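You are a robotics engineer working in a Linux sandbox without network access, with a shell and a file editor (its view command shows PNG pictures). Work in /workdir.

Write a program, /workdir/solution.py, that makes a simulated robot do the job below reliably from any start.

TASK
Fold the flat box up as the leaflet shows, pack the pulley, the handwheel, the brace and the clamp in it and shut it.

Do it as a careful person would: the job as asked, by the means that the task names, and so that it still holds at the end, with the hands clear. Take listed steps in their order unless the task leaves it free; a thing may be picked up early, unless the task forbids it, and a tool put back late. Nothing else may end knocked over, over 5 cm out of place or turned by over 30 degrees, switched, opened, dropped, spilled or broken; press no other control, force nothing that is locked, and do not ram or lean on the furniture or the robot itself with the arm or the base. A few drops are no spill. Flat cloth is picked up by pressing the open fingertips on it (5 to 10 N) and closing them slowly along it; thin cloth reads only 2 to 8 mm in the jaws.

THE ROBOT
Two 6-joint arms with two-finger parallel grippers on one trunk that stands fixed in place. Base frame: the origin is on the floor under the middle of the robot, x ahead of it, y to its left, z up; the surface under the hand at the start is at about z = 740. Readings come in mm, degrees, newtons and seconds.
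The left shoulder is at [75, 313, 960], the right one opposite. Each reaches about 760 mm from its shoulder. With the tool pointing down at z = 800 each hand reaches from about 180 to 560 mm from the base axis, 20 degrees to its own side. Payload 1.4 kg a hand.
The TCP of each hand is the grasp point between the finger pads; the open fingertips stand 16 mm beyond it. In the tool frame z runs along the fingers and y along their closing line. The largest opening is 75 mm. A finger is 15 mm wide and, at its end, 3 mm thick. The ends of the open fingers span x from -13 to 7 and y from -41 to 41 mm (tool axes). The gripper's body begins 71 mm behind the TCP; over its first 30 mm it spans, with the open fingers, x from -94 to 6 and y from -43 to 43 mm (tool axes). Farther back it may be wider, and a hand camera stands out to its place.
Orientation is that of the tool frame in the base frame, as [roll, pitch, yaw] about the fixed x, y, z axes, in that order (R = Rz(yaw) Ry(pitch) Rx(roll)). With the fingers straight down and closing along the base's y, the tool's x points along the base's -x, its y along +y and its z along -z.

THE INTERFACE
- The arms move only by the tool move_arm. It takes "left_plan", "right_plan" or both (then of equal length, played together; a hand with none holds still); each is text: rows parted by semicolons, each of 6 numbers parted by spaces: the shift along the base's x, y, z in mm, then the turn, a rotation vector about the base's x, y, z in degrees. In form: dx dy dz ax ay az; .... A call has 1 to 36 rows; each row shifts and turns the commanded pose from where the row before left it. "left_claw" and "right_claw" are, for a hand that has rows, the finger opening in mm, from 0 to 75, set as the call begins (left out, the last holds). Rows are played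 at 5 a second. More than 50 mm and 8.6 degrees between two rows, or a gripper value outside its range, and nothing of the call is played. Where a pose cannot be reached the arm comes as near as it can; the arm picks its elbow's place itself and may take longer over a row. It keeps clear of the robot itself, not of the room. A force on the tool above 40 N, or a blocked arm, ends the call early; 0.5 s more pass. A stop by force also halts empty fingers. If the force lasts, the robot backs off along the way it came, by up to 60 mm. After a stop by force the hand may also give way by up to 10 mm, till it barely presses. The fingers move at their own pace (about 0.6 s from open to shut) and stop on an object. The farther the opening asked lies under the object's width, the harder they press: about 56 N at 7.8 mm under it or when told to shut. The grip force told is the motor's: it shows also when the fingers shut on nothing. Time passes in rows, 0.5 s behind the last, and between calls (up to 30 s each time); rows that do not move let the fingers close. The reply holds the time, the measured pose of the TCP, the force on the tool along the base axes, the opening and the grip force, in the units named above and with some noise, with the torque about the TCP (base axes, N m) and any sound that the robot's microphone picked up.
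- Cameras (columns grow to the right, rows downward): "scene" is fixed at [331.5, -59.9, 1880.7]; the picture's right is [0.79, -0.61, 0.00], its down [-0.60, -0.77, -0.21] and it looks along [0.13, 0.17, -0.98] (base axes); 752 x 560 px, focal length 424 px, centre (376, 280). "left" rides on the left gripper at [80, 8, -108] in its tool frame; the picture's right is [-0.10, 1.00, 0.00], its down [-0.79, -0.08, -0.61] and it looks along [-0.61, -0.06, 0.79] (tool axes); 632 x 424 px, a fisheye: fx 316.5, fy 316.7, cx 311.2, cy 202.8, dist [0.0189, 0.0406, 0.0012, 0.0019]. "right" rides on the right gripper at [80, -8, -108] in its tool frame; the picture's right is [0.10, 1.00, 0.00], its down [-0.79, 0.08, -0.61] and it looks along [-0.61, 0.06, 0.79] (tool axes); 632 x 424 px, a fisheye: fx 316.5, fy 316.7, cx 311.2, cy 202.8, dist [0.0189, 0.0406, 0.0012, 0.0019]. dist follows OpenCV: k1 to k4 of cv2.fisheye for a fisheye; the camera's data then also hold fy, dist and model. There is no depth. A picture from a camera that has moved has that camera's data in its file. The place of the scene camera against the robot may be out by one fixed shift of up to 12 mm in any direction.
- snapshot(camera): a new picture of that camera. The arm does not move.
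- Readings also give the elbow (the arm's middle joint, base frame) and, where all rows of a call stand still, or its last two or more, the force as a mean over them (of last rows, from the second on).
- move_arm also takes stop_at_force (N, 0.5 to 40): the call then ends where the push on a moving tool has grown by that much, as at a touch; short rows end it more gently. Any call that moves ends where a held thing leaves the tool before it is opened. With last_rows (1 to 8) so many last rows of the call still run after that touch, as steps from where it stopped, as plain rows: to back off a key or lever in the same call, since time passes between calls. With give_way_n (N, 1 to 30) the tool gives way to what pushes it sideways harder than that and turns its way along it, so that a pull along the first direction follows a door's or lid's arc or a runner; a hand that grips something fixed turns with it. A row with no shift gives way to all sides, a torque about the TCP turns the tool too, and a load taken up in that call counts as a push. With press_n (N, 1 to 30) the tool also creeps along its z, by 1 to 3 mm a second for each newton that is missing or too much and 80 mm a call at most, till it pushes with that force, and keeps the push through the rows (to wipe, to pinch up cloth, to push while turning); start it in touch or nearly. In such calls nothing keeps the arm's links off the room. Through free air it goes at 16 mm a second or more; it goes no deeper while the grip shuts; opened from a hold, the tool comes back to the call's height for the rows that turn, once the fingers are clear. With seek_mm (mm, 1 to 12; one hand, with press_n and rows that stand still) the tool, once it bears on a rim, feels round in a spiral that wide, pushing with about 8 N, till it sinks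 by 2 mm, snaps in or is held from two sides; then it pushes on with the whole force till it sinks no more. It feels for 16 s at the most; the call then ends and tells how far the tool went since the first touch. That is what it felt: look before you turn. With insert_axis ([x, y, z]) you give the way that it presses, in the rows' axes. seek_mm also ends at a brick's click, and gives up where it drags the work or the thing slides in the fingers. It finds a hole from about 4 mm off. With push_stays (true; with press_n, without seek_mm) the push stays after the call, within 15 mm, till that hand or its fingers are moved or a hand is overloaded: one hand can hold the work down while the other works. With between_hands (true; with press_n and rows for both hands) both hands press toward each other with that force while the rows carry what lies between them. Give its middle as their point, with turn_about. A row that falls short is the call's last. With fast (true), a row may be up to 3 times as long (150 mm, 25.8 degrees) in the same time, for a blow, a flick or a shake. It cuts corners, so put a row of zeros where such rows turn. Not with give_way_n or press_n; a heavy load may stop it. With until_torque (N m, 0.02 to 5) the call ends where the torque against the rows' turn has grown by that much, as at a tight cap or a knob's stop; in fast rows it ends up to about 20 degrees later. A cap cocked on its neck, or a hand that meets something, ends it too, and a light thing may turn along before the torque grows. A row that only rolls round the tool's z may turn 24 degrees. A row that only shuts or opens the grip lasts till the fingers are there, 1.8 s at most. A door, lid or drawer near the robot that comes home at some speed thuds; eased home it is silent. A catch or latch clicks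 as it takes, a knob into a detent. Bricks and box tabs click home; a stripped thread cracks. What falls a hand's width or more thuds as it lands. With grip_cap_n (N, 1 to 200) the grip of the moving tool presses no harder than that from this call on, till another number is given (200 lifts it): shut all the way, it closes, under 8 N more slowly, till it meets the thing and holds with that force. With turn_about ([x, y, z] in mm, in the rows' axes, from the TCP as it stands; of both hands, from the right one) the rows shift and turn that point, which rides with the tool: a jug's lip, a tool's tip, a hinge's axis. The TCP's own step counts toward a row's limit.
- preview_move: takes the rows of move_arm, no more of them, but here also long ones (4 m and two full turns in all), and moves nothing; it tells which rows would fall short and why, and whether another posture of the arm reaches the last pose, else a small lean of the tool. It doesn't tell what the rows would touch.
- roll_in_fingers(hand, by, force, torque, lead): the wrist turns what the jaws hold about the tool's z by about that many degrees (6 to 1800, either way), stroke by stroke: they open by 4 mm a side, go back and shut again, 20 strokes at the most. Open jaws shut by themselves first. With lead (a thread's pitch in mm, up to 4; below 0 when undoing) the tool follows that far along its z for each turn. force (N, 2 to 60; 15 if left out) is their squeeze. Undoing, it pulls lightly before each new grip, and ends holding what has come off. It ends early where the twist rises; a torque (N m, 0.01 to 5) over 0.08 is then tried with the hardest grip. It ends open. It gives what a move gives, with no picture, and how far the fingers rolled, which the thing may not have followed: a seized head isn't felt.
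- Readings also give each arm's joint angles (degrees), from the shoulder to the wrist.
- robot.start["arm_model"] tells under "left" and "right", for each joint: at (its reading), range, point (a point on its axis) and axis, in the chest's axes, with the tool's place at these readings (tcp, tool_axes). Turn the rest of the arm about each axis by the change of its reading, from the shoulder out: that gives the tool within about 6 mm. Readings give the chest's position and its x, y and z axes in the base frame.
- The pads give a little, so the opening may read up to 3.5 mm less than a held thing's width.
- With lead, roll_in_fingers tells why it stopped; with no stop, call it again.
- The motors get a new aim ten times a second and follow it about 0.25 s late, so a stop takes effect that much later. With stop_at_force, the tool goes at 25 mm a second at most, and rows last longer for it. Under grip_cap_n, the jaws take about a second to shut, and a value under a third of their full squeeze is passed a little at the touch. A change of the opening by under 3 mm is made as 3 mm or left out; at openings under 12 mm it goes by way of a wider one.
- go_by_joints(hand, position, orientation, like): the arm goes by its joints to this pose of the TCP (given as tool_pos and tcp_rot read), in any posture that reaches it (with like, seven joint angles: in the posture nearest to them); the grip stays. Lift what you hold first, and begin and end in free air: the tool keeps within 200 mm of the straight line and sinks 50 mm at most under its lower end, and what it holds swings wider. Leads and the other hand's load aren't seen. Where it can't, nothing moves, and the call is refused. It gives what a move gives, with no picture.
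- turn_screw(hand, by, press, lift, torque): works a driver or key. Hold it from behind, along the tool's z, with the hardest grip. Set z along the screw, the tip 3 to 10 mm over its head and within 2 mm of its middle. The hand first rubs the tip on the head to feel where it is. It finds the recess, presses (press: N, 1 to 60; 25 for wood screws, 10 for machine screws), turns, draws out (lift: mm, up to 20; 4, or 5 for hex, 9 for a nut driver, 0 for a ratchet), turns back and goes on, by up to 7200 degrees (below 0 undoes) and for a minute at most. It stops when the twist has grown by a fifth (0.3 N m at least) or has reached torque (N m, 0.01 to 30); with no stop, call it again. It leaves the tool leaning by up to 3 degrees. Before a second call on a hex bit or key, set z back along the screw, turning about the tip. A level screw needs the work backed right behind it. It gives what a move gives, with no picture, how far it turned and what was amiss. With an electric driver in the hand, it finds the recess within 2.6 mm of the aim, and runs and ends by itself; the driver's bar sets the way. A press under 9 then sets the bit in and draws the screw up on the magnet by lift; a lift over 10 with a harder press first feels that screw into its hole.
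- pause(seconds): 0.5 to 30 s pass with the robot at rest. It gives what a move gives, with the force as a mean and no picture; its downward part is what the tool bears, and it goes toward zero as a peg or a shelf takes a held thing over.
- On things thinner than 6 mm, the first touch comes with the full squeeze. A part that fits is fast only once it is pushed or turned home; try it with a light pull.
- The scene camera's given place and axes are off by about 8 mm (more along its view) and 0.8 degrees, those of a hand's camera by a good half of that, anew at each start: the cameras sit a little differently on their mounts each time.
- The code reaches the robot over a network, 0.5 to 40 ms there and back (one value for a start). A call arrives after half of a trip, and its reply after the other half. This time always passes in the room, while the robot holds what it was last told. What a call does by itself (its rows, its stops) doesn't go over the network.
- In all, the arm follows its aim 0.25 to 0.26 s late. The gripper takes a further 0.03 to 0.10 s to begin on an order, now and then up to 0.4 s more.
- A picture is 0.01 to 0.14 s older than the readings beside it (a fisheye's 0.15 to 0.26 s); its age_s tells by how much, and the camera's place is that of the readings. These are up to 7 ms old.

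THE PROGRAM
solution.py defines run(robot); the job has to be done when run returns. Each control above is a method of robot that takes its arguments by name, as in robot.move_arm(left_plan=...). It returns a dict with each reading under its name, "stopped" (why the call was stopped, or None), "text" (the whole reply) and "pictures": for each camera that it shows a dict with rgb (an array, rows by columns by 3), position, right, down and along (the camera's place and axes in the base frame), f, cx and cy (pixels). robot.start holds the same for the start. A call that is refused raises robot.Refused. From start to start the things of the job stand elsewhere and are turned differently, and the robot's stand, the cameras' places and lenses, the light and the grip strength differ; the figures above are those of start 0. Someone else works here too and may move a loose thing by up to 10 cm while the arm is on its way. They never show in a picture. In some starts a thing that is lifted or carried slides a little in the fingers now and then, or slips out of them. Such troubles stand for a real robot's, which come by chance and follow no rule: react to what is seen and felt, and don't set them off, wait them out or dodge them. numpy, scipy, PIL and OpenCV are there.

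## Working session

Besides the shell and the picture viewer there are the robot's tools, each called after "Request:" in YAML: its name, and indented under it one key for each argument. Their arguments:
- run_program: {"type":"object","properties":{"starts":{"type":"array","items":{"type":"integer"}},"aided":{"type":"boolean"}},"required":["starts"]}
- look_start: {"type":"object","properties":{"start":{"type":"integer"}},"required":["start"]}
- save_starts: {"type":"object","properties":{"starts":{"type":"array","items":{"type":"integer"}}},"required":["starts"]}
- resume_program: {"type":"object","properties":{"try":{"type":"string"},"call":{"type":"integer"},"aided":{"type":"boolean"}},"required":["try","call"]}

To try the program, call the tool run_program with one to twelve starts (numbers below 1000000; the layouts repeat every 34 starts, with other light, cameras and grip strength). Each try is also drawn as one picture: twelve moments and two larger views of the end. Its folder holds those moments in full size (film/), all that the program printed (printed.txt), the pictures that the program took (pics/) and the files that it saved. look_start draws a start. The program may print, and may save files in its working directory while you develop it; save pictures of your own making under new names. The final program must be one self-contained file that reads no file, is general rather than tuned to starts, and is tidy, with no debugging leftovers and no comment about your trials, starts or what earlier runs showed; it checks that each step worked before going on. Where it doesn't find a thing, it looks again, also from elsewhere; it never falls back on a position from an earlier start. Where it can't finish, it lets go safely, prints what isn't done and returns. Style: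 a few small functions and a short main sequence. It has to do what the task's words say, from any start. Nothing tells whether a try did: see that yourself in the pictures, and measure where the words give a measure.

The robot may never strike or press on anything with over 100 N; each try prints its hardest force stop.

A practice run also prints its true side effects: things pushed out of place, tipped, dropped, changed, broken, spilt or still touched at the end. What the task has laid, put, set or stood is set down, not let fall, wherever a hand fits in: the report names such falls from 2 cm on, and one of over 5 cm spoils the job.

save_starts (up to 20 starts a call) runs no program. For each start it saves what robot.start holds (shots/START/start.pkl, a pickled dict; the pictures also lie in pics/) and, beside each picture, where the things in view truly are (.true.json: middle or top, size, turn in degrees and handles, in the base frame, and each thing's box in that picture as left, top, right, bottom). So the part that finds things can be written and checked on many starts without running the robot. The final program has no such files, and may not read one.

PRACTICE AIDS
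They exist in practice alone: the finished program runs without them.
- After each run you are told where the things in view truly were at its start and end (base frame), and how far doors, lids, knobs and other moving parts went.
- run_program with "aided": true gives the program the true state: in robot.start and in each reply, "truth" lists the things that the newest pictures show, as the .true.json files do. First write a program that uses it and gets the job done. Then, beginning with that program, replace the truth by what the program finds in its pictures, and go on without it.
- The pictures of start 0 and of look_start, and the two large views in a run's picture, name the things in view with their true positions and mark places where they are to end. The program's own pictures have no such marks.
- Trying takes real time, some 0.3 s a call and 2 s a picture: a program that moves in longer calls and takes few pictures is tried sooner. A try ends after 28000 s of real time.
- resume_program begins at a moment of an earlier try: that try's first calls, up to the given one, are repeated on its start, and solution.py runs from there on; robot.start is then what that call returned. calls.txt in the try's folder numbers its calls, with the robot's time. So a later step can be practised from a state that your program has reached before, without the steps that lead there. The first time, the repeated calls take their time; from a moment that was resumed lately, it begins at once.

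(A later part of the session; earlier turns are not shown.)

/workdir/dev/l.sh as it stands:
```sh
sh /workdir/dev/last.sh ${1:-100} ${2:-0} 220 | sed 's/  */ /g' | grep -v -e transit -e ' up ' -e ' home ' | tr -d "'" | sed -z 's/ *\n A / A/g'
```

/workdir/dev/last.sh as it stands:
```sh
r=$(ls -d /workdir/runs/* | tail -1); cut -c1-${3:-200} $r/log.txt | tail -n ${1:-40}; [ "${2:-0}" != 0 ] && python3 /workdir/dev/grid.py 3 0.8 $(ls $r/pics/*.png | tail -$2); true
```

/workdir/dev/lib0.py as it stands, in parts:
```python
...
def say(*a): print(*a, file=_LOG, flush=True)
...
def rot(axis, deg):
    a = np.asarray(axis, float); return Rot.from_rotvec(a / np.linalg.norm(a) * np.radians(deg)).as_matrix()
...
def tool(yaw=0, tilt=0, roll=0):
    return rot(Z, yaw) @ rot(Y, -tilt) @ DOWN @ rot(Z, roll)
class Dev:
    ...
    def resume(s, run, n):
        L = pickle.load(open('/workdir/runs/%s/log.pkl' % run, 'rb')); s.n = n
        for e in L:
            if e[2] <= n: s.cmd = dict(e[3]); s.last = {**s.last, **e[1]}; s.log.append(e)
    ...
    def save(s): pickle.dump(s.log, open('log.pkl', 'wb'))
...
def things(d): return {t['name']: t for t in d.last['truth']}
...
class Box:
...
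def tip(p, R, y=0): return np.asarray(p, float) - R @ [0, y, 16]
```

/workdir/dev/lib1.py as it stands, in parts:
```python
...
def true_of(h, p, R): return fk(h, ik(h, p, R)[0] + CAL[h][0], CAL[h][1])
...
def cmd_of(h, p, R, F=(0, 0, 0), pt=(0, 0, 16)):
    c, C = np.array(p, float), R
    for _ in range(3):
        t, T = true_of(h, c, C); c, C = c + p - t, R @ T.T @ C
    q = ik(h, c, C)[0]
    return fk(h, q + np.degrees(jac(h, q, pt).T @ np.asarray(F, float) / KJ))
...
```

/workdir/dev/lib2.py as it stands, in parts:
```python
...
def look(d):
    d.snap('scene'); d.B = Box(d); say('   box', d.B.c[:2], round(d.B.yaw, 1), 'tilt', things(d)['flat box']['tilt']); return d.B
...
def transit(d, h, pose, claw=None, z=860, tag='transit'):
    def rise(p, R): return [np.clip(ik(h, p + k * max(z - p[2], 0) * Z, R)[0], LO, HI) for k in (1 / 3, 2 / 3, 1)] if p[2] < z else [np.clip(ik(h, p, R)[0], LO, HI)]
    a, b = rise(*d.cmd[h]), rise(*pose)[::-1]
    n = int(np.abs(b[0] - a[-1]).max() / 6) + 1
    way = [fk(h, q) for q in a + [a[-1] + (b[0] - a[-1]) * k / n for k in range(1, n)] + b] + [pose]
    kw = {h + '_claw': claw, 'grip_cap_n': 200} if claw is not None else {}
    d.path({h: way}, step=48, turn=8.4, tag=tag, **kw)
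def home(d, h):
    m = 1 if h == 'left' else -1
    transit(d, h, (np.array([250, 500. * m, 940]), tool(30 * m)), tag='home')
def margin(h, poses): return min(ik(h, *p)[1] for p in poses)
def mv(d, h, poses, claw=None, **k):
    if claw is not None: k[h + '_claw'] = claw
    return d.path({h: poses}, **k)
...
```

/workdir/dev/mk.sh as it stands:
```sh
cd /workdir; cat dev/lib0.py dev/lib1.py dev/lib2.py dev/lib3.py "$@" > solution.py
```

View /workdir/view/g.jpg

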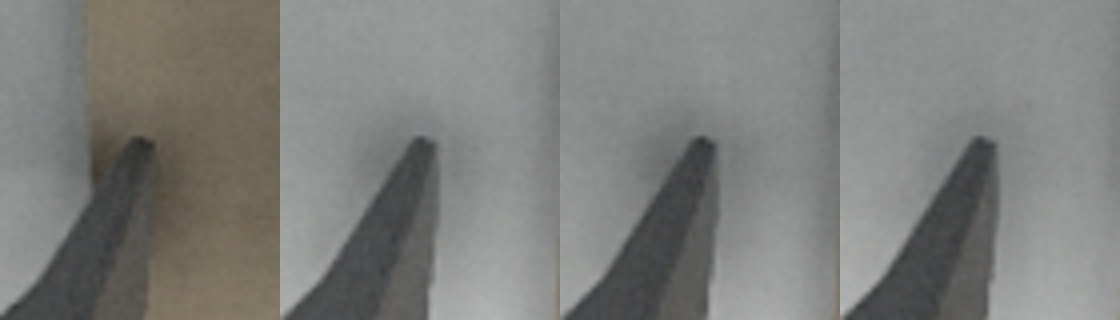

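```bash
cd /workdir; cat > dev/e13.py <<'E'
def run(robot):
    d = Dev(robot); d.resume('024_start5', 8); d.B = B = Box(d); h = 'right'
    Dev.show = lambda s, h, tag='': say('   STOP', tag, s.last['stopped']) if 'STOP' in tag else None
    for name, hx, hy, sg, L, k in (('left side', -96.5, 30, -1, 48.2, 90), ('right lid wing', 93.5, 227, 1, 38.3, 90), ('right side', 96.5, 30, 1, 48.2, -90)):
        first = True
        for phi, F, cap, rho, share in ((-4, 16, 10, .5, .3), (-6, 16, 10, .5, .3), (-4, 16, 10, 1, .3), (-6, 16, 10, 1, .2), (-5, 20, 12, 1, .2)):
            B = Box(d); u = sg * B.R[:, 0]; H = B(hx, hy, 0); v = np.cross(Z, u); yaw = np.degrees(np.arctan2(u[1], u[0]))
            R0 = tool(yaw + k); s = np.sign(R0[:, 1] @ u); W = lambda: d.last[h + '_gripper_width']
            def pose(x, z, phi, y, fx=0, fz=0, yf=None):
                R = rot(v, -phi) @ R0; F = fx * u + fz * Z
                return cmd_of(h, tip(H + x * u + (z - 1.5) * Z + .11 * F, R, s * y), R, F, (0, s * (y if yf is None else yf), 16))
            def st():
                p, Q = true_of(h, *d.pose(h)); a, b = [p + Q @ [0, s * j * W() / 2, 16] - H for j in (-1, 1)]; f = -np.array(d.last[h + '_contact_force'])
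                return 'A %.0f B %.0f z%.1f ph %.1f F %.0f %.0f g%.0f' % (a @ u, b @ u, b[2], np.degrees(np.arcsin(Q[:, 2] @ u)), f @ u, f[2], d.last[h + '_grip_force'])
            x = L + 4; a = x - 75; yf = -37.5 + 75 * share
            if first: transit(d, h, pose(x, 20, phi, 37.5), 75); first = False
            mv(d, h, [pose(x, 15, phi, 37.5), pose(x, 4, phi, 37.5), pose(x, 0, phi, 37.5), pose(x, 0, phi, 37.5, 0, -4)] + [pose(a, 3, phi, -37.5, 0, -f, yf) for f in (10, F)], step=6); r1 = st()
            mv(d, h, [pose(a + (1 - rho) * j / 2, 3, phi, -(75 - j) / 2, 0, -F, yf) for j in np.linspace(0, 8, 8)], 55, grip_cap_n=cap); r2 = st(); w = W()
            p, Q = true_of(h, *d.pose(h)); a = (p + Q @ [0, -s * w / 2, 16] - H) @ u
            mv(d, h, [pose(a, 3, p, -w / 2, -1, -F) for p in np.linspace(phi, 3, 6)[1:]], hold=1)
            say(name[:7], phi, F, cap, rho, '|', r1, '|', r2, '|', st(), '|', things(d).get('flat box ' + name, {}).get('now'))
            mv(d, h, [pose(a, 3, -2, -37.5, 0, -8), pose(a, 3, -2, -37.5), pose(a, 20, -2, -37.5)], 75, grip_cap_n=200, step=8)
    d.save()
E
sh dev/mk.sh dev/e13.py
```

```text
(no output)
```

Request:
resume_program:
  try: "024_start5"
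  call: 8
  aided: true

```text
start 5: the program ran to its end; ended at 213 s after 64 calls; force stops 0; side effects: none; picture: runs/037_start5/film.png
truly, at the start (base frame, mm): flat box middle [483.0, -30.0, 741.0], turned 174.0 degrees; pulley middle [395.0, 237.0, 753.0], turned 27.0 degrees; flat box inside top [483.0, -31.0, 743.0], turned 174.0 degrees; handwheel middle [465.0, 272.0, 753.0], turned 37.0 degrees; brace middle [360.0, 306.0, 753.0], turned 19.0 degrees; clamp middle [429.0, 342.0, 753.0], turned 52.0 degrees; order tray middle [412.0, 289.0, 745.0], turned 27.0 degrees; flat box right side middle [363.0, -16.0, 741.0], turned to 0.0 degrees (shut 90.0, open 0.0); flat box right back ear middle [351.0, -123.0, 741.0], turned to 0.0 degrees (shut 90.0, open 0.0); flat box right front ear middle [375.0, 93.0, 741.0], turned to -0.0 degrees (shut 90.0, open 0.0); flat box right lid wing middle [349.0, -230.0, 741.0], turned to 0.0 degrees (shut 90.0, open 0.0); flat box inner wall middle [501.0, 132.0, 741.0], turned to 0.0 degrees (shut 90.0, open 0.0); flat box back wall middle [471.0, -137.0, 741.0], turned to -0.0 degrees (shut 90.0, open 0.0); flat box wall top middle [498.0, 105.0, 741.0], turned to -0.0 degrees (shut 90.0, open 0.0); flat box front wall middle [495.0, 78.0, 741.0], turned to -0.0 degrees (shut 90.0, open 0.0); flat box lid middle [459.0, -240.0, 741.0], turned to 0.0 degrees (shut 90.0, open 0.0)
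truly, at the end (base frame, mm): flat box middle [393.0, -127.0, 741.0], turned 174.0 degrees; pulley middle [395.0, 237.0, 753.0], turned 27.0 degrees; flat box inside top [393.0, -129.0, 743.0], turned 174.0 degrees; handwheel middle [465.0, 272.0, 753.0], turned 37.0 degrees; brace middle [360.0, 306.0, 753.0], turned 19.0 degrees; clamp middle [429.0, 342.0, 753.0], turned 52.0 degrees; flat box right side middle [273.0, -114.0, 742.0], turned to 0.8 degrees (shut 90.0, open 0.0); flat box right back ear middle [261.0, -221.0, 742.0], turned to 0.4 degrees (shut 90.0, open 0.0); flat box right front ear middle [285.0, -5.0, 742.0], turned to 0.3 degrees (shut 90.0, open 0.0); flat box back wall middle [381.0, -235.0, 742.0], turned to 0.1 degrees (shut 90.0, open 0.0); flat box front wall middle [404.0, -19.0, 742.0], turned to 0.3 degrees (shut 90.0, open 0.0); flat box right lid wing middle [260.0, -328.0, 742.0], turned to 2.7 degrees (shut 90.0, open 0.0); flat box wall top middle [407.0, 8.0, 742.0], turned to 0.0 degrees (shut 90.0, open 0.0); flat box lid middle [370.0, -337.0, 742.0], turned to -0.1 degrees (shut 90.0, open 0.0); flat box inner wall middle [410.0, 35.0, 742.0], turned to -0.0 degrees (shut 90.0, open 0.0); flat box left side middle [513.0, -140.0, 742.0], turned to 0.6 degrees (shut 90.0, open 0.0)
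truly, parts that move: flat box right side turns from 90 (shut) to 0 (open) degrees: 0 at the start, 0 to 7 on the way, 0.8 at the end; flat box right back ear turns from 90 (shut) to 0 (open) degrees: 0 at the start, 0 to 0.4 on the way, 0.4 at the end; flat box right front ear turns from 90 (shut) to 0 (open) degrees: -0 at the start, -0 to 0.3 on the way, 0.3 at the end; flat box right lid wing turns from 90 (shut) to 0 (open) degrees: 0 at the start, 0 to 16.2 on the way, 2.7 at the end; flat box inner wall turns from 90 (shut) to 0 (open) degrees: 0 at the start, 0 to 0 on the way, -0 at the end; flat box back wall turns from 90 (shut) to 0 (open) degrees: -0 at the start, -0.2 to 0.2 on the way, 0.1 at the end; flat box wall top turns from 90 (shut) to 0 (open) degrees: -0 at the start, -0 to -0 on the way, 0 at the end; flat box front wall turns from 90 (shut) to 0 (open) degrees: -0 at the start, -0 to 0.4 on the way, 0.3 at the end
```

```bash
cd /workdir; sh dev/l.sh 200
```

```text
left si -4 16 10 0.5 | A -22 B 52 z-4.8 ph -3.7 F 1 -18 g0 | A -10 B 48 z-4.4 ph -2.4 F -3 -18 g11 | A -10 B 48 z1.3 ph 2.7 F -4 -18 g10 | 7.0
left si -6 16 10 0.5 | A -22 B 52 z-5.5 ph -5.8 F 6 -22 g0 | A -3 B 52 z-5.0 ph -3.1 F 2 -17 g0 | A -3 B 51 z1.5 ph 3.1 F -3 -18 g0 | 0.5
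left si -4 16 10 1 | A -21 B 53 z-4.8 ph -3.4 F 7 -19 g0 | A -7 B 49 z-3.5 ph -1.8 F -5 -18 g11 | A -7 B 49 z1.6 ph 3.1 F -3 -18 g11 | 7.5
left si -6 16 10 1 | A -22 B 52 z-5.2 ph -5.3 F 2 -21 g0 | A -3 B 50 z-4.6 ph -2.7 F -4 -18 g0 | A -3 B 51 z1.3 ph 3.1 F -3 -17 g0 | 0.5
left si -5 20 12 1 | A -22 B 52 z-5.6 ph -4.3 F 7 -23 g0 | A -6 B 50 z-5.1 ph -2.3 F -4 -23 g5 | A -6 B 49 z0.3 ph 2.6 F -2 -21 g4 | 6.6
right l -4 16 10 0.5 | A -30 B 45 z-5.8 ph -3.2 F -5 -19 g0 | A -29 B 37 z-5.9 ph -3.6 F -5 -21 g8 | A -29 B 37 z1.7 ph 2.9 F -4 -18 g7 | 9.1
right l -6 16 10 0.5 | A -28 B 47 z-8.7 ph -5.1 F -6 -25 g0 | A -28 B 36 z-8.4 ph -5.8 F -4 -18 g10 | A -28 B 35 z1.8 ph 2.9 F -6 -19 g6 | 15.7
right l -4 16 10 1 | A -30 B 45 z-6.3 ph -3.3 F -6 -24 g0 | A -29 B 38 z-5.8 ph -3.2 F -6 -27 g10 | A -29 B 38 z2.1 ph 3.0 F -4 -17 g9 | 9.4
right l -6 16 10 1 | A -28 B 46 z-8.8 ph -4.8 F -5 -26 g0 | A -27 B 37 z-8.1 ph -5.0 F -8 -26 g11 | A -27 B 36 z1.8 ph 2.9 F -4 -18 g7 | 16.2
right l -5 20 12 1 | A -29 B 46 z-8.5 ph -4.0 F -3 -26 g0 | A -28 B 39 z-8.3 ph -4.2 F -9 -25 g11 | A -29 B 37 z1.3 ph 2.6 F -4 -24 g7 | 8.6
right s -4 16 10 0.5 | A -20 B 55 z-4.2 ph -2.8 F 2 -24 g0 | A -9 B 51 z-4.1 ph -2.2 F -3 -27 g8 | A -10 B 51 z1.7 ph 2.9 F -4 -19 g6 | 6.8
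right s -6 16 10 0.5 | A -18 B 56 z-6.2 ph -4.6 F 4 -31 g0 | A -2 B 53 z-5.4 ph -2.8 F -2 -30 g0 | A -3 B 52 z1.2 ph 2.7 F -4 -20 g0 | 0.8
right s -4 16 10 1 | A -23 B 52 z-6.7 ph -3.9 F -4 -22 g0 | A -23 B 51 z-6.3 ph -3.5 F -10 -22 g10 | A -20 B 38 z0.5 ph 1.8 F -2 -18 g0 | 1.3
right s -6 16 10 1 | A -21 B 53 z-9.0 ph -5.5 F -3 -22 g0 | A -20 B 49 z-8.3 ph -5.4 F -9 -23 g6 | A -19 B 48 z1.8 ph 2.6 F -5 -21 g12 | 6.5
right s -5 20 12 1 | A -22 B 53 z-8.8 ph -5.0 F -4 -26 g0 | A -22 B 49 z-8.3 ph -4.8 F -11 -29 g10 | A -21 B 48 z1.5 ph 2.6 F -4 -26 g12 | 7.0
```

```bash
cd /workdir; cp dev/lib3.py dev/old_sweep.py; sed -i '/^def sweep/,$d' dev/lib3.py; cat >> dev/lib3.py <<'E'
def crease(d, hx, hy, ang, L, name, h='right', F=16, top=46):
    B = Box(d); u = rot(Z, ang) @ B.R[:, 0]; H = B(hx, hy, 0); v = np.cross(Z, u); yaw = B.yaw + ang
    def pose(x, z, phi, y, fx=0, fz=0, yf=None):
        R = rot(v, -phi) @ R0; F = fx * u + fz * Z
        return cmd_of(h, tip(H + x * u + (z - .5) * Z + .11 * F, R, s * y), R, F, (0, s * (y if yf is None else yf), 16))
    def arc(th, r, off=1.5): e = np.radians(th); return r * np.cos(e) + off * np.sin(e), 1.5 + r * np.sin(e) - off * np.cos(e)
    opts = []
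    for lean in (0, -10, 10, -20, 20, -30, 30):
        for k in (90, -90):
            R0 = rot(u, lean) @ tool(yaw + k); s = np.sign(R0[:, 1] @ u); a = L - 71
            m = margin(h, [pose(a, 15, -5, -37.5), pose(a, 3, 38, -30, -2, -F), pose(a, 3, top, -10, -2, -F)])
            opts.append((min(m, 5) - abs(lean) / 30 + m / 1e3, m, lean, k, R0, s))
    _, m, lean, k, R0, s = max(opts, key=lambda o: o[0]); say(name, 'margin', round(m), 'lean', lean, k)
    W = lambda: d.last[h + '_gripper_width']; G = lambda: d.last[h + '_grip_force']
    def finger(y):
        p, R = true_of(h, *d.pose(h)); return (p + R @ [0, s * y * W() / 2, 16] - H) @ u
    def go(poses, claw=None, tag='', **k):
        Dev.show = lambda *a: None; mv(d, h, poses, claw, **k); Dev.show = show
        f = -np.array(d.last[h + '_contact_force'])
        if tag or d.last['stopped']: say(d.n, tag, 'A %.0f w %.0f F %.0f %.0f g%.0f' % (finger(-1), W(), f @ u, f[2], G()), things(d).get('flat box ' + name, {}).get('now'), (d.last['stopped'] or '')[:70])
    def rock(p0, p1, w1, n, claw, cap, tag, fx=-1):
        w0 = W(); go([pose(a, 3, p0 + (p1 - p0) * k, -(w0 + (w1 - w0) * k ** (1 if p0 == p1 else 2)) / 2, fx, -F) for k in np.linspace(0, 1, n + 1)[1:]], claw, tag, grip_cap_n=cap)
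    gap, phi = 3.5, -4
    transit(d, h, pose(L + gap, 20, phi, 37.5), 75)
    for attempt in range(5):
        x = L + gap; a = x - 75
        go([pose(x, 15, phi, 37.5), pose(x, 4, phi, 37.5), pose(x, 0, phi, 37.5, 0, -2)] + [pose(a, 3, phi, -37.5, 0, -f, -22) for f in (9, F)], step=6); a0, b0 = finger(-1), finger(1)
        go([pose(a, 3, phi, -(75 - j) / 2, -1, -F, -26) for j in np.linspace(0, 7, 9)], 58, 'pinch', grip_cap_n=10)
        if G() > 4: break
        if b0 - finger(1) < 8: phi += 1.2; gap -= 1
        else: phi -= 1; gap += 2
        go([pose(a, 3, -2, -30, 0, -6), pose(a, 3, -2, -30), pose(a, 20, -2, -37.5)], 75, grip_cap_n=200, step=8)
    for stroke in range(2):
        a = finger(-1) + 1; w = W()
        rock(phi, 38, w - (9 if stroke == 0 else 15), 20, 20, 10, 'lift'); a = finger(-1) + 1
        go([pose(a, 3, p, -37.5, 0, -F) for p in (38, 30, 20, 10, -1)], 75, 'rel', grip_cap_n=200, turn=6); phi = -1
        if stroke == 0: rock(phi, phi, 2 - a + L * .87, 9, 30, 9, 'pinch')
    a = finger(-1) + 1; rock(phi, phi, -a + 6, int((69 + a) / 1.7), -a + 5, 11, 'close')
    a = finger(-1) + 1; rock(phi, top, -a * .7 + 2, 16, -a * .7 + 1, 12, 'curl')
    if L < 45:
        r = 27; w = W()
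        go([pose(*arc(th, r), phi, w / 2, fx, fz) for th, phi, fx, fz in ((138, 42, -3, -12), (147, 30, -4, -12), (157, 18, -3, -13), (167, 8, -2, -15), (178, 2, 0, -18))], tag='flat', step=6, turn=5, hold=1)
        go([pose(*arc(th, r), 2, w / 2, fx, fz) for th, fx, fz in ((160, -2, -12), (140, -3, -7), (120, -2, -3), (100, 0, 0), (80, 0, 0))] + [pose(8, 80, 0, w / 2)], step=10, tag='free')
    else:
        go([pose(a, 3, top, -25, 0, -12), pose(a, 3, 30, -37.5, 0, -10), pose(a, 3, 20, -37.5), pose(a, 25, 10, -37.5), pose(a, 80, 0, -37.5)], 75, 'free', grip_cap_n=200)
E
cat > dev/e10.py <<'E'
def run(robot):
    d = Dev(robot); d.resume('024_start5', 8); d.B = B = Box(d)
    for a in ((-93.5, 227, 180, 38.3, 'left lid wing'), (93.5, 227, 0, 38.3, 'right lid wing'), (0, 290, 90, 39.2, 'lid flap'), (-96.5, 30, 180, 48.2, 'left side'), (96.5, 30, 0, 48.2, 'right side')):
        crease(d, *a); home(d, 'right'); look(d)
    d.save()
E
sh dev/mk.sh dev/e10.py
```

```text
(no output)
```

Request:
resume_program:
  try: "024_start5"
  call: 8
  aided: true

```text
start 5: the program crashed; ended at 257 s after 78 calls; force stops 1, the hardest at 40 N; side effects: flatbox is still touched; picture: runs/038_start5/film.png
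truly, at the start (base frame, mm): flat box middle [483.0, -30.0, 741.0], turned 174.0 degrees; pulley middle [395.0, 237.0, 753.0], turned 27.0 degrees; flat box inside top [483.0, -31.0, 743.0], turned 174.0 degrees; handwheel middle [465.0, 272.0, 753.0], turned 37.0 degrees; brace middle [360.0, 306.0, 753.0], turned 19.0 degrees; clamp middle [429.0, 342.0, 753.0], turned 52.0 degrees; order tray middle [412.0, 289.0, 745.0], turned 27.0 degrees; flat box right side middle [363.0, -16.0, 741.0], turned to 0.0 degrees (shut 90.0, open 0.0); flat box right back ear middle [351.0, -123.0, 741.0], turned to 0.0 degrees (shut 90.0, open 0.0); flat box right front ear middle [375.0, 93.0, 741.0], turned to -0.0 degrees (shut 90.0, open 0.0); flat box right lid wing middle [349.0, -230.0, 741.0], turned to 0.0 degrees (shut 90.0, open 0.0); flat box inner wall middle [501.0, 132.0, 741.0], turned to 0.0 degrees (shut 90.0, open 0.0); flat box back wall middle [471.0, -137.0, 741.0], turned to -0.0 degrees (shut 90.0, open 0.0); flat box wall top middle [498.0, 105.0, 741.0], turned to -0.0 degrees (shut 90.0, open 0.0); flat box front wall middle [495.0, 78.0, 741.0], turned to -0.0 degrees (shut 90.0, open 0.0); flat box lid middle [459.0, -240.0, 741.0], turned to 0.0 degrees (shut 90.0, open 0.0)
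truly, at the end (base frame, mm): flat box middle [415.0, -31.0, 741.0], turned 174.0 degrees; pulley middle [395.0, 237.0, 753.0], turned 27.0 degrees; flat box inside top [415.0, -32.0, 743.0], turned 174.0 degrees; handwheel middle [465.0, 272.0, 753.0], turned 37.0 degrees; brace middle [360.0, 306.0, 753.0], turned 19.0 degrees; clamp middle [429.0, 342.0, 753.0], turned 52.0 degrees; flat box right side middle [297.0, -19.0, 752.0], turned to 26.8 degrees (shut 90.0, open 0.0); flat box right back ear middle [287.0, -126.0, 752.0], turned to 0.3 degrees (shut 90.0, open 0.0); flat box right front ear middle [308.0, 91.0, 752.0], turned to 0.2 degrees (shut 90.0, open 0.0); flat box back wall middle [404.0, -138.0, 742.0], turned to 0.1 degrees (shut 90.0, open 0.0); flat box right lid wing middle [284.0, -233.0, 745.0], turned to 10.5 degrees (shut 90.0, open 0.0); flat box front wall middle [426.0, 77.0, 742.0], turned to 0.4 degrees (shut 90.0, open 0.0); flat box wall top middle [428.0, 104.0, 742.0], turned to -0.0 degrees (shut 90.0, open 0.0); flat box lid middle [394.0, -241.0, 742.0], turned to -0.1 degrees (shut 90.0, open 0.0); flat box inner wall middle [431.0, 131.0, 742.0], turned to -0.0 degrees (shut 90.0, open 0.0); flat box left side middle [531.0, -42.0, 754.0], turned to 31.2 degrees (shut 90.0, open 0.0)
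truly, parts that move: flat box right side turns from 90 (shut) to 0 (open) degrees: 0 at the start, 0 to 66.8 on the way, 26.8 at the end; flat box right back ear turns from 90 (shut) to 0 (open) degrees: 0 at the start, 0 to 0.4 on the way, 0.3 at the end; flat box right front ear turns from 90 (shut) to 0 (open) degrees: -0 at the start, -0 to 0.2 on the way, 0.2 at the end; flat box right lid wing turns from 90 (shut) to 0 (open) degrees: 0 at the start, 0 to 44.2 on the way, 10.5 at the end; flat box inner wall turns from 90 (shut) to 0 (open) degrees: 0 at the start, 0 to 0 on the way, -0 at the end; flat box back wall turns from 90 (shut) to 0 (open) degrees: -0 at the start, -0.1 to 0.3 on the way, 0.1 at the end; flat box wall top turns from 90 (shut) to 0 (open) degrees: -0 at the start, -0 to -0 on the way, -0 at the end; flat box front wall turns from 90 (shut) to 0 (open) degrees: -0 at the start, -0 to 0.6 on the way, 0.4 at the end
Traceback (most recent call last):
  File "solution.py", line 198, in run
    crease(d, *a); home(d, 'right'); look(d)
    ~~~~~~^^^^^^^
  File "solution.py", line 188, in crease
    a = finger(-1) + 1; rock(phi, top, -a * .7 + 2, 16, -a * .7 + 1, 12, 'curl')
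                        ~~~~^^^^^^^^^^^^^^^^^^^^^^^^^^^^^^^^^^^^^^^^^^^^^^^^^^^^
  File "solution.py", line 171, in rock
    w0 = W(); go([pose(a, 3, p0 + (p1 - p0) * k, -(w0 + (w1 - w0) * k ** (1 if p0 == p1 else 2)) / 2, fx, -F) for k in np.linspace(0, 1, n + 1)[1:]], claw, tag, grip_cap_n=cap)
              ~~^^^^^^^^^^^^^^^^^^^^^^^^^^^^^^^^^^^^^^^^^^^^^^^^^^^^^^^^^^^^^^^^^^^^^^^^^^^^^^^^^^^^^^^^^^^^^^^^^^^^^^^^^^^^^^^^^^^^^^^^^^^^^^^^^^^^^^^^^^^^^^^^^^^^^^^^^^^^^^^^
  File "solution.py", line 167, in go
    Dev.show = lambda *a: None; mv(d, h, poses, claw, **k); Dev.show = show
                                ~~^^^^^^^^^^^^^^^^^^^^^^^^
  File "solution.py", line 135, in mv
    return d.path({h: poses}, **k)
           ~~~~~~^^^^^^^^^^^^^^^^^
  File "solution.py", line 45, in path
    rep = s.r.move_arm(**a, **kw); s.note(rep, tag)
Refused: -1.367007593257957 is not a number from 0 to 75
```

```bash
cd /workdir; sh dev/l.sh 200
```

```text
left lid wing margin 26 lean 0 -90
11 pinch A -21 w 59 F -3 -17 g2 0.5 
14 pinch A -27 w 60 F -4 -17 g10 2.0 
15 lift A -24 w 22 F -3 -7 g0 3.2 
16 rel A -24 w 75 F 4 -16 g0 3.2 
17 pinch A -22 w 55 F -3 -16 g10 4.0 
18 lift A -19 w 19 F -3 -10 g0 4.9 
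19 rel A -18 w 75 F 3 -15 g0 4.9 
20 close A -18 w 50 F -4 -19 g8 8.8 
21 curl A -18 w 13 F -4 -11 g0 5.3 
22 flat A -44 w 14 F 2 -19 g0 3.6 
23 free A -6 w 14 F -4 2 g0 3.6 
 box [ 377. -120.] 170.0 tilt 0
right lid wing margin 18 lean 0 -90
28 pinch A -30 w 67 F -6 -25 g8 1.1 
29 lift A -24 w 22 F 1 -11 g0 13.1 
30 rel A -23 w 75 F -3 -9 g0 13.1 stopped in row 8 (right hand): the arm was blocked (hand on something 
31 pinch A -20 w 58 F -4 -16 g8 15.1 
32 lift A -11 w 36 F -6 -13 g14 44.2 
33 rel A -9 w 75 F -2 -4 g0 15.2 stopped in row 8 (right hand): the arm was blocked (hand on something 
34 close A -4 w 60 F 2 -2 g0 15.2 
35 curl A 2 w 1 F -4 -16 g0 14.0 
36 flat A -38 w 2 F 1 -19 g0 0.8 
37 free A 11 w 2 F 1 2 g0 10.3 
 box [ 410. -117.] 172.0 tilt 0
lid flap margin 45 lean 0 90
42 pinch A -20 w 58 F -0 -23 g0 -0.3 
45 pinch A -21 w 58 F 0 -21 g0 -0.3 
48 pinch A -24 w 61 F -2 -20 g10 -0.0 
49 lift A -20 w 20 F 0 -11 g0 0.2 
50 rel A -18 w 75 F -1 -20 g0 0.2 
51 pinch A -18 w 62 F -6 -22 g12 2.7 
52 lift A -14 w 19 F -2 -11 g0 4.8 
53 rel A -12 w 75 F -1 -18 g0 4.8 
54 close A -16 w 61 F -9 -22 g11 12.3 
55 curl A -11 w 36 F -8 -18 g4 57.0 
56 flat A -49 w 35 F -5 -24 g14 11.0 
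57 free A -59 w 13 F -0 -0 g2 23.9 stopped in row 4 (right hand): the held thing left the tool; the comma
 box [410. -33.] 174.0 tilt 0
left side margin 6 lean 10 -90
62 pinch A -12 w 59 F -1 -19 g1 0.2 
65 pinch A -18 w 63 F -3 -18 g11 0.6 
66 lift A -13 w 20 F -2 -8 g0 1.5 
67 rel A -11 w 75 F 3 -17 g0 1.6 
68 pinch A -10 w 62 F -4 -18 g10 3.2 
69 lift A -3 w 28 F 1 -14 g0 13.1 
70 rel A 1 w 75 F 3 -18 g0 13.1 
72 close A -1 w 48 F -5 -19 g9 19.4 
73 curl A 1 w 43 F -1 -20 g10 67.4 
74 free A 2 w 75 F 4 -1 g0 31.3 
 box [419. -32.] 174.0 tilt 0
right side margin 10 lean -20 -90
79 pinch A -11 w 64 F -5 -28 g6 0.5 
80 lift A -8 w 54 F -1 -22 g5 52.3 
81 rel A -4 w 74 F -3 -27 g0 21.9 
82 pinch A -4 w 54 F -6 -27 g13 23.2 
83 lift A 2 w 41 F -2 -20 g12 66.8 
84 rel A 4 w 74 F -3 -26 g0 26.8 
85 close A 2 w 60 F -3 -7 g0 26.8 stopped in row 11 (right hand): the force on the tool passed its limit
```

```bash
cd /workdir; python3 - <<'E'
s=open('dev/lib3.py').read()
i=s.index('    for stroke in range(2):')
t=s[:i].replace('def crease(d, hx, hy, ang, L, name, h=','def crease1(d, hx, hy, ang, L, name, mode, h=').replace("58, 'pinch'","50, 'pinch'")
t=t[t.index('def crease1'):]+'''    a = finger(-1) + 1; w = W(); b = L * 1.
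    wf = lambda p: -a * np.cos(np.radians(p)) + np.sqrt((w + a) ** 2 - (a * np.sin(np.radians(p))) ** 2)
    P = lambda p: pose(a, 3, p, -wf(p) / 2, -1, -F)
    if mode == 0:
        for p in (0, 4, 8, 12, 17, 23, 30): go([P(p - 2), P(p)], tag='t%d' % p)
    else:
        go([P(p) for p in np.arange(-2, 30.1, 2 if mode == 1 else 1)], tag='lift')
    go([pose(a, 3, p, -37.5, 0, -F) for p in (30, 20, 10, -1)] + [pose(a, 3, 0, -37.5), pose(a, 40, 0, -37.5)], 75, 'rel', grip_cap_n=200, turn=6)
def run(robot):
    d = Dev(robot); d.resume('024_start5', 8); d.B = B = Box(d)
    for a in ((-93.5, 227, 180, 38.3, 'left lid wing', 0), (93.5, 227, 0, 38.3, 'right lid wing', 1), (0, 290, 90, 39.2, 'lid flap', 0), (-96.5, 30, 180, 48.2, 'left side', 2), (96.5, 30, 0, 48.2, 'right side', 1)):
        crease1(d, *a); say(Box(d).c)
    d.save()
'''
open('dev/e14.py','w').write(t)
E
sh dev/mk.sh dev/e14.py
```

```text
(no output)
```

Request:
resume_program:
  try: "024_start5"
  call: 8
  aided: true

```text
start 5: the program ran to its end; ended at 106 s after 37 calls; force stops 0; side effects: none; picture: runs/039_start5/film.png
truly, at the start (base frame, mm): flat box middle [483.0, -30.0, 741.0], turned 174.0 degrees; pulley middle [395.0, 237.0, 753.0], turned 27.0 degrees; flat box inside top [483.0, -31.0, 743.0], turned 174.0 degrees; handwheel middle [465.0, 272.0, 753.0], turned 37.0 degrees; brace middle [360.0, 306.0, 753.0], turned 19.0 degrees; clamp middle [429.0, 342.0, 753.0], turned 52.0 degrees; order tray middle [412.0, 289.0, 745.0], turned 27.0 degrees; flat box right side middle [363.0, -16.0, 741.0], turned to 0.0 degrees (shut 90.0, open 0.0); flat box right back ear middle [351.0, -123.0, 741.0], turned to 0.0 degrees (shut 90.0, open 0.0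); flat box right front ear middle [375.0, 93.0, 741.0], turned to -0.0 degrees (shut 90.0, open 0.0); flat box right lid wing middle [349.0, -230.0, 741.0], turned to 0.0 degrees (shut 90.0, open 0.0); flat box inner wall middle [501.0, 132.0, 741.0], turned to 0.0 degrees (shut 90.0, open 0.0); flat box back wall middle [471.0, -137.0, 741.0], turned to -0.0 degrees (shut 90.0, open 0.0); flat box wall top middle [498.0, 105.0, 741.0], turned to -0.0 degrees (shut 90.0, open 0.0); flat box front wall middle [495.0, 78.0, 741.0], turned to -0.0 degrees (shut 90.0, open 0.0); flat box lid middle [459.0, -240.0, 741.0], turned to 0.0 degrees (shut 90.0, open 0.0)
truly, at the end (base frame, mm): flat box middle [396.0, -130.0, 741.0], turned 174.0 degrees; pulley middle [395.0, 237.0, 753.0], turned 27.0 degrees; flat box inside top [396.0, -132.0, 743.0], turned 174.0 degrees; handwheel middle [465.0, 272.0, 753.0], turned 37.0 degrees; brace middle [360.0, 306.0, 753.0], turned 19.0 degrees; clamp middle [429.0, 342.0, 753.0], turned 52.0 degrees; flat box right side middle [276.0, -119.0, 747.0], turned to 13.5 degrees (shut 90.0, open 0.0); flat box right back ear middle [266.0, -226.0, 747.0], turned to 0.4 degrees (shut 90.0, open 0.0); flat box right front ear middle [287.0, -9.0, 747.0], turned to 0.0 degrees (shut 90.0, open 0.0); flat box back wall middle [385.0, -238.0, 742.0], turned to 0.1 degrees (shut 90.0, open 0.0); flat box front wall middle [406.0, -22.0, 742.0], turned to 0.2 degrees (shut 90.0, open 0.0); flat box right lid wing middle [266.0, -333.0, 746.0], turned to 12.8 degrees (shut 90.0, open 0.0); flat box wall top middle [409.0, 5.0, 742.0], turned to 0.0 degrees (shut 90.0, open 0.0); flat box lid middle [375.0, -340.0, 742.0], turned to -0.1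 degrees (shut 90.0, open 0.0); flat box inner wall middle [412.0, 32.0, 742.0], turned to 0.0 degrees (shut 90.0, open 0.0); flat box left side middle [516.0, -142.0, 742.0], turned to 0.7 degrees (shut 90.0, open 0.0)
truly, parts that move: flat box right side turns from 90 (shut) to 0 (open) degrees: 0 at the start, 0 to 38.5 on the way, 13.5 at the end; flat box right back ear turns from 90 (shut) to 0 (open) degrees: 0 at the start, 0 to 0.4 on the way, 0.4 at the end; flat box right front ear turns from 90 (shut) to 0 (open) degrees: -0 at the start, -0 to -0 on the way, 0 at the end; flat box right lid wing turns from 90 (shut) to 0 (open) degrees: 0 at the start, 0 to 12.8 on the way, 12.8 at the end; flat box inner wall turns from 90 (shut) to 0 (open) degrees: 0 at the start, 0 to 0 on the way, 0 at the end; flat box back wall turns from 90 (shut) to 0 (open) degrees: -0 at the start, -0.1 to 0.1 on the way, 0.1 at the end; flat box wall top turns from 90 (shut) to 0 (open) degrees: -0 at the start, -0 to -0 on the way, 0 at the end; flat box front wall turns from 90 (shut) to 0 (open) degrees: -0 at the start, -0 to 0.2 on the way, 0.2 at the end
```

```bash
cd /workdir; sh dev/l.sh 200
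```

```text
left lid wing margin 26 lean 0 -90
11 pinch A -20 w 58 F -4 -16 g11 0.8 
12 t0 A -19 w 58 F -4 -16 g11 3.6 
13 t4 A -20 w 58 F -3 -14 g9 9.9 
14 t8 A -20 w 58 F -4 -15 g8 15.5 
15 t12 A -19 w 50 F -3 -13 g0 1.3 
16 t17 A -19 w 49 F -1 -17 g0 1.3 
17 t23 A -19 w 49 F -1 -14 g0 1.3 
18 t30 A -20 w 49 F -2 -15 g0 1.3 
19 rel A -20 w 75 F -0 2 g0 1.3 
[ 397. -128. 740.]
right lid wing margin 16 lean 0 -90
22 pinch A -27 w 64 F -5 -19 g10 0.9 
23 lift A -21 w 50 F -4 -13 g0 12.8 
24 rel A -26 w 75 F 0 2 g0 12.8 
[ 399.1 -127.4 740. ]
lid flap margin 45 lean 0 90
27 pinch A -21 w 62 F -3 -20 g11 0.1 
28 t0 A -19 w 62 F -2 -15 g10 1.5 
29 t4 A -19 w 62 F -1 -16 g8 8.2 
30 t8 A -20 w 62 F -3 -16 g6 14.6 
31 t12 A -16 w 51 F -0 -15 g0 3.1 
32 t17 A -17 w 50 F 0 -14 g0 3.1 
33 t23 A -17 w 50 F 1 -15 g0 3.1 
34 t30 A -17 w 50 F -1 -16 g0 3.1 
35 rel A -19 w 75 F -1 2 g0 3.1 
[ 398. -130. 740.]
left side margin 15 lean 0 90
38 pinch A -14 w 62 F -4 -18 g9 0.7 
39 lift A -11 w 50 F -1 -14 g0 0.7 
40 rel A -13 w 75 F 6 1 g0 0.7 
[ 399.7 -130.3 740. ]
right side margin 8 lean 0 -90
43 pinch A -10 w 60 F -7 -24 g12 0.7 
44 lift A -6 w 53 F -4 -17 g5 38.5 
45 rel A -8 w 75 F -0 1 g0 13.5 
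[ 396. -130.4 740. ]
```

```bash
cd /workdir; python3 - <<'E'
s=open('dev/e14.py').read()
i=s.index('    a = finger(-1) + 1; w = W(); b'); j=s.index('def run')
s=s[:i]+'''    out = []; p0 = phi
    for k, p in enumerate((5, 9, 13, 16, 19, 22, 25, 28, 31, 34, 37)):
        a = finger(-1) + 1 if k == 0 else a; w = W()
        go([pose(a, 3, q, -w / 2, -1, -F) for q in np.linspace(p0, p, 4 if k == 0 else 3)[1:]], w - (5, 9)[k % 2], grip_cap_n=mode); p0 = p
        out.append('%d:%.1f/%.0f/%.0f' % (p, W(), G(), things(d)['flat box ' + name]['now']))
        if G() < 2: break
    say(*out, 'A', round(finger(-1)), d.last[h + '_contact_force'])
    go([pose(a, 3, p, -37.5, 0, -F) for p in (p0, p0 / 2, -1)] + [pose(a, 3, 0, -37.5), pose(a, 40, 0, -37.5)], 75, 'rel', grip_cap_n=200, turn=6)
'''+s[j:]
s=s.replace("'left lid wing', 0","'left lid wing', 11").replace("'right lid wing', 1","'right lid wing', 11").replace("'lid flap', 0","'lid flap', 13").replace("'left side', 2","'left side', 13").replace("'right side', 1","'right side', 11").replace('F=16','F=19')
open('dev/e14.py','w').write(s)
E
sh dev/mk.sh dev/e14.py
```

```text
(no output)
```

Request:
resume_program:
  try: "024_start5"
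  call: 8
  aided: true

```text
start 5: the program ran to its end; ended at 116 s after 50 calls; force stops 0; side effects: none; picture: runs/040_start5/film.png
truly, at the start (base frame, mm): flat box middle [483.0, -30.0, 741.0], turned 174.0 degrees; pulley middle [395.0, 237.0, 753.0], turned 27.0 degrees; flat box inside top [483.0, -31.0, 743.0], turned 174.0 degrees; handwheel middle [465.0, 272.0, 753.0], turned 37.0 degrees; brace middle [360.0, 306.0, 753.0], turned 19.0 degrees; clamp middle [429.0, 342.0, 753.0], turned 52.0 degrees; order tray middle [412.0, 289.0, 745.0], turned 27.0 degrees; flat box right side middle [363.0, -16.0, 741.0], turned to 0.0 degrees (shut 90.0, open 0.0); flat box right back ear middle [351.0, -123.0, 741.0], turned to 0.0 degrees (shut 90.0, open 0.0); flat box right front ear middle [375.0, 93.0, 741.0], turned to -0.0 degrees (shut 90.0, open 0.0); flat box right lid wing middle [349.0, -230.0, 741.0], turned to 0.0 degrees (shut 90.0, open 0.0); flat box inner wall middle [501.0, 132.0, 741.0], turned to 0.0 degrees (shut 90.0, open 0.0); flat box back wall middle [471.0, -137.0, 741.0], turned to -0.0 degrees (shut 90.0, open 0.0); flat box wall top middle [498.0, 105.0, 741.0], turned to -0.0 degrees (shut 90.0, open 0.0); flat box front wall middle [495.0, 78.0, 741.0], turned to -0.0 degrees (shut 90.0, open 0.0); flat box lid middle [459.0, -240.0, 741.0], turned to 0.0 degrees (shut 90.0, open 0.0)
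truly, at the end (base frame, mm): flat box middle [399.0, -128.0, 741.0], turned 175.0 degrees; pulley middle [395.0, 237.0, 753.0], turned 27.0 degrees; flat box inside top [398.0, -130.0, 743.0], turned 175.0 degrees; handwheel middle [465.0, 272.0, 753.0], turned 37.0 degrees; brace middle [360.0, 306.0, 753.0], turned 19.0 degrees; clamp middle [429.0, 342.0, 753.0], turned 52.0 degrees; flat box right side middle [280.0, -117.0, 749.0], turned to 17.5 degrees (shut 90.0, open 0.0); flat box right back ear middle [270.0, -224.0, 749.0], turned to 0.4 degrees (shut 90.0, open 0.0); flat box right front ear middle [290.0, -7.0, 749.0], turned to 0.1 degrees (shut 90.0, open 0.0); flat box back wall middle [388.0, -236.0, 742.0], turned to 0.1 degrees (shut 90.0, open 0.0); flat box right lid wing middle [269.0, -331.0, 745.0], turned to 12.3 degrees (shut 90.0, open 0.0); flat box front wall middle [409.0, -20.0, 742.0], turned to 0.2 degrees (shut 90.0, open 0.0); flat box wall top middle [411.0, 7.0, 742.0], turned to -0.0 degrees (shut 90.0, open 0.0); flat box lid middle [379.0, -338.0, 742.0], turned to -0.1 degrees (shut 90.0, open 0.0); flat box inner wall middle [414.0, 34.0, 742.0], turned to -0.0 degrees (shut 90.0, open 0.0); flat box left side middle [519.0, -139.0, 744.0], turned to 6.7 degrees (shut 90.0, open 0.0)
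truly, parts that move: flat box right side turns from 90 (shut) to 0 (open) degrees: 0 at the start, 0 to 40.3 on the way, 17.5 at the end; flat box right back ear turns from 90 (shut) to 0 (open) degrees: 0 at the start, 0 to 0.4 on the way, 0.4 at the end; flat box right front ear turns from 90 (shut) to 0 (open) degrees: -0 at the start, -0 to 0.1 on the way, 0.1 at the end; flat box right lid wing turns from 90 (shut) to 0 (open) degrees: 0 at the start, 0 to 32.9 on the way, 12.3 at the end; flat box inner wall turns from 90 (shut) to 0 (open) degrees: 0 at the start, 0 to 0 on the way, -0 at the end; flat box back wall turns from 90 (shut) to 0 (open) degrees: -0 at the start, -0.2 to 0.2 on the way, 0.1 at the end; flat box wall top turns from 90 (shut) to 0 (open) degrees: -0 at the start, -0 to -0 on the way, -0 at the end; flat box front wall turns from 90 (shut) to 0 (open) degrees: -0 at the start, -0 to 0.3 on the way, 0.2 at the end
```

```bash
cd /workdir; sh dev/l.sh 200
```

```text
left lid wing margin 25 lean 0 -90
11 pinch A -21 w 59 F -4 -20 g12 0.9 
5:58.3/10/11 9:58.3/8/17 13:53.3/0/4 A -20 [1.3, -1.1, 19.1]
15 rel A -20 w 75 F 0 2 g0 3.5 
[ 397. -127. 740.]
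right lid wing margin 18 lean 0 -90
18 pinch A -27 w 64 F -4 -19 g9 0.8 
5:63.4/19/13 9:59.4/11/18 13:58.7/7/25 16:56.2/9/29 19:52.6/7/33 22:44.3/0/12 A -19 [-0.1, 0.6, 13.9]
25 rel A -25 w 75 F 0 3 g0 12.3 
[ 400. -126.8 740. ]
lid flap margin 45 lean 0 90
28 pinch A -23 w 64 F -2 -20 g9 0.1 
5:63.7/15/10 9:63.4/13/16 13:62.6/9/23 16:60.8/9/28 19:59.0/8/33 22:49.7/0/13 A -17 [-3.4, -1.4, 14.9]
35 rel A -20 w 75 F -2 2 g0 13.1 
[ 400. -128. 740.]
left side margin 14 lean 0 -90
38 pinch A -10 w 57 F -3 -18 g7 0.6 
5:56.5/15/9 9:56.2/12/14 13:55.8/11/19 16:55.4/9/23 19:51.8/0/7 A -9 [2.1, -0.6, 16.0]
44 rel A -10 w 75 F 4 -1 g0 6.6 
[ 400. -128. 740.]
right side margin 9 lean 0 -90
47 pinch A -11 w 61 F -7 -26 g12 0.5 
5:60.8/11/9 9:60.5/9/14 13:60.1/7/20 16:59.8/9/23 19:59.4/7/27 22:58.7/9/31 25:57.6/8/34 28:56.5/7/38 31:53.6/6/40 34:43.6/0/18 A -5 [0.8, 1.8, 13.2]
58 rel A -9 w 75 F 0 2 g0 17.5 
[ 399. -128. 740.]
```

```bash
cd /workdir; python3 - <<'E'
s=open('dev/lib3.py').read()
i=s.index('    def rock(')
s=s[:i]+'''    st = lambda: '%.0f/%.0f/%.0f/%.0f/%.0f' % (finger(-1), W(), G(), d.last[h + '_contact_force'][2], things(d).get('flat box ' + name, {}).get('now', -9))
    def pinned(phi, w, fx=-7): return pose(a, z, phi, -w / 2, fx, -F)
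    def level(): return z - np.clip((F + 3 - d.last[h + '_contact_force'][2]) / 3, -2, 2)
    gap, phi, z = 3.5, -4, 3
    transit(d, h, pose(L + gap, 20, phi, 37.5), 75)
    for attempt in range(5):
        x = L + gap; a = x - 75
        go([pose(x, 15, phi, 37.5), pose(x, 4, phi, 37.5), pose(x, 0, phi, 37.5, 0, -2)] + [pose(a, 3, phi, -37.5, 0, -f, -22) for f in (9, 16)], step=6); a0, b0 = finger(-1), finger(1)
        go([pose(a, 3, phi, -(75 - j) / 2, -1, -16, -26) for j in np.linspace(0, 7, 9)], 55, 'pinch', grip_cap_n=10)
        if G() > 4: break
        if b0 - finger(1) < 8: phi += 1.2; gap -= 1
        else: phi -= 1; gap += 2
        go([pose(a, 3, -2, -30, 0, -6), pose(a, 3, -2, -30), pose(a, 20, -2, -37.5)], 75, grip_cap_n=200, step=8)
    for stroke in range(6):
        a = finger(-1) + 1; out = []
        for k, p in enumerate((4, 10, 16, 22, 28, 34)):
            w = W(); dw = 1 + p / 12 + (stroke > 0) * 2
            go([pinned(phi + (p - phi) * j, w - dw * j) for j in (.25, .5, .75, 1)], w - dw - (4, 7)[k % 2], grip_cap_n=15); phi = p; z = level(); out.append(st())
            if G() < 2 or d.last['stopped']: break
        say('  lift', *out); w = min(75, W() + 12)
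        go([pinned(p, w, -2) for p in (phi, phi / 2, 0)], w, grip_cap_n=200, turn=6)
        a = L - 72; phi = -2
        go([pose(finger(-1), 3, 0, -37.5, 0, -3), pose(a + 4, 6, 0, -37.5), pose(a, 6, -1, -37.5), pose(a, 3, phi, -37.5), pose(a, z, phi, -37.5, 0, -F / 2), pinned(phi, 75, -3)], 75, step=8); a = finger(-1) + 1; out = [st()]
        for k in range(8):
            w, b = W(), finger(1)
            go([pinned(phi, w - 8 * j, -5) for j in (.25, .5, .75, 1)], w - 11, grip_cap_n=12); z = level(); out.append(st())
            if finger(1) < 9 or G() > 6 and b - finger(1) < 3: break
        say('  close', *out)
        if finger(1) < .45 * L: break
    a = min(finger(-1) + 1, -3); out = []
    for p in (10, 22, 34, top):
        w, w1 = W(), -a * np.cos(np.radians(p)) + 3
        go([pinned(phi + (p - phi) * j, w + (w1 - w) * j, -5) for j in (.25, .5, .75, 1)], max(w1 - 3, 0), grip_cap_n=15); phi = p; z = level(); out.append(st())
    say('  curl', *out)
'''+s[s.index('    if L < 45:\n        r = 27'):]
s=s.replace('F=16, top','F=19, top')
open('dev/lib3.py','w').write(s)
E
sh dev/mk.sh dev/e10.py
```

```text
(no output)
```

Request:
resume_program:
  try: "024_start5"
  call: 8
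  aided: true

```text
start 5: the program ran to its end; ended at 333 s after 182 calls; force stops 5, the hardest at 46 N; side effects: none; picture: runs/041_start5/film.png
truly, at the start (base frame, mm): flat box middle [483.0, -30.0, 741.0], turned 174.0 degrees; pulley middle [395.0, 237.0, 753.0], turned 27.0 degrees; flat box inside top [483.0, -31.0, 743.0], turned 174.0 degrees; handwheel middle [465.0, 272.0, 753.0], turned 37.0 degrees; brace middle [360.0, 306.0, 753.0], turned 19.0 degrees; clamp middle [429.0, 342.0, 753.0], turned 52.0 degrees; order tray middle [412.0, 289.0, 745.0], turned 27.0 degrees; flat box right side middle [363.0, -16.0, 741.0], turned to 0.0 degrees (shut 90.0, open 0.0); flat box right back ear middle [351.0, -123.0, 741.0], turned to 0.0 degrees (shut 90.0, open 0.0); flat box right front ear middle [375.0, 93.0, 741.0], turned to -0.0 degrees (shut 90.0, open 0.0); flat box right lid wing middle [349.0, -230.0, 741.0], turned to 0.0 degrees (shut 90.0, open 0.0); flat box inner wall middle [501.0, 132.0, 741.0], turned to 0.0 degrees (shut 90.0, open 0.0); flat box back wall middle [471.0, -137.0, 741.0], turned to -0.0 degrees (shut 90.0, open 0.0); flat box wall top middle [498.0, 105.0, 741.0], turned to -0.0 degrees (shut 90.0, open 0.0); flat box front wall middle [495.0, 78.0, 741.0], turned to -0.0 degrees (shut 90.0, open 0.0); flat box lid middle [459.0, -240.0, 741.0], turned to 0.0 degrees (shut 90.0, open 0.0)
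truly, at the end (base frame, mm): flat box middle [318.0, -78.0, 741.0], turned 173.0 degrees; pulley middle [395.0, 237.0, 753.0], turned 27.0 degrees; flat box inside top [317.0, -79.0, 743.0], turned 173.0 degrees; handwheel middle [465.0, 272.0, 753.0], turned 37.0 degrees; brace middle [360.0, 306.0, 753.0], turned 19.0 degrees; clamp middle [429.0, 342.0, 753.0], turned 52.0 degrees; flat box lid flap middle [283.0, -379.0, 756.0], turned to 47.6 degrees (shut 90.0, open 0.0); flat box lid middle [293.0, -288.0, 742.0], turned to -0.0 degrees (shut 90.0, open 0.0); folded teal t-shirt middle [461.0, -641.0, 771.0], turned -89.0 degrees; flat box right lid wing middle [183.0, -278.0, 741.0], turned to -1.0 degrees (shut 90.0, open 0.0); flat box left lid wing middle [400.0, -303.0, 752.0], turned to 33.2 degrees (shut 90.0, open 0.0); folded teal t-shirt middle [470.0, -637.0, 750.0], turned -91.0 degrees; order tray middle [412.0, 289.0, 745.0], turned 27.0 degrees; flat box back wall middle [305.0, -185.0, 742.0], turned to 0.0 degrees (shut 90.0, open 0.0); flat box left back ear middle [419.0, -198.0, 757.0], turned to 0.2 degrees (shut 90.0, open 0.0); flat box right back ear middle [186.0, -171.0, 741.0], turned to 0.1 degrees (shut 90.0, open 0.0)
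truly, parts that move: flat box right side turns from 90 (shut) to 0 (open) degrees: 0 at the start, -2.1 to 0.3 on the way, -1.5 at the end; flat box right back ear turns from 90 (shut) to 0 (open) degrees: 0 at the start, 0 to 0.4 on the way, 0.1 at the end; flat box right front ear turns from 90 (shut) to 0 (open) degrees: -0 at the start, -0 to 0.1 on the way, 0.1 at the end; flat box right lid wing turns from 90 (shut) to 0 (open) degrees: 0 at the start, -6.4 to 0.2 on the way, -1 at the end; flat box inner wall turns from 90 (shut) to 0 (open) degrees: 0 at the start, 0 to 0 on the way, -0 at the end; flat box back wall turns from 90 (shut) to 0 (open) degrees: -0 at the start, -0.2 to 0.3 on the way, 0 at the end; flat box wall top turns from 90 (shut) to 0 (open) degrees: -0 at the start, -0.1 to -0 on the way, -0.1 at the end; flat box front wall turns from 90 (shut) to 0 (open) degrees: -0 at the start, -0 to 0.6 on the way, 0.4 at the end
```

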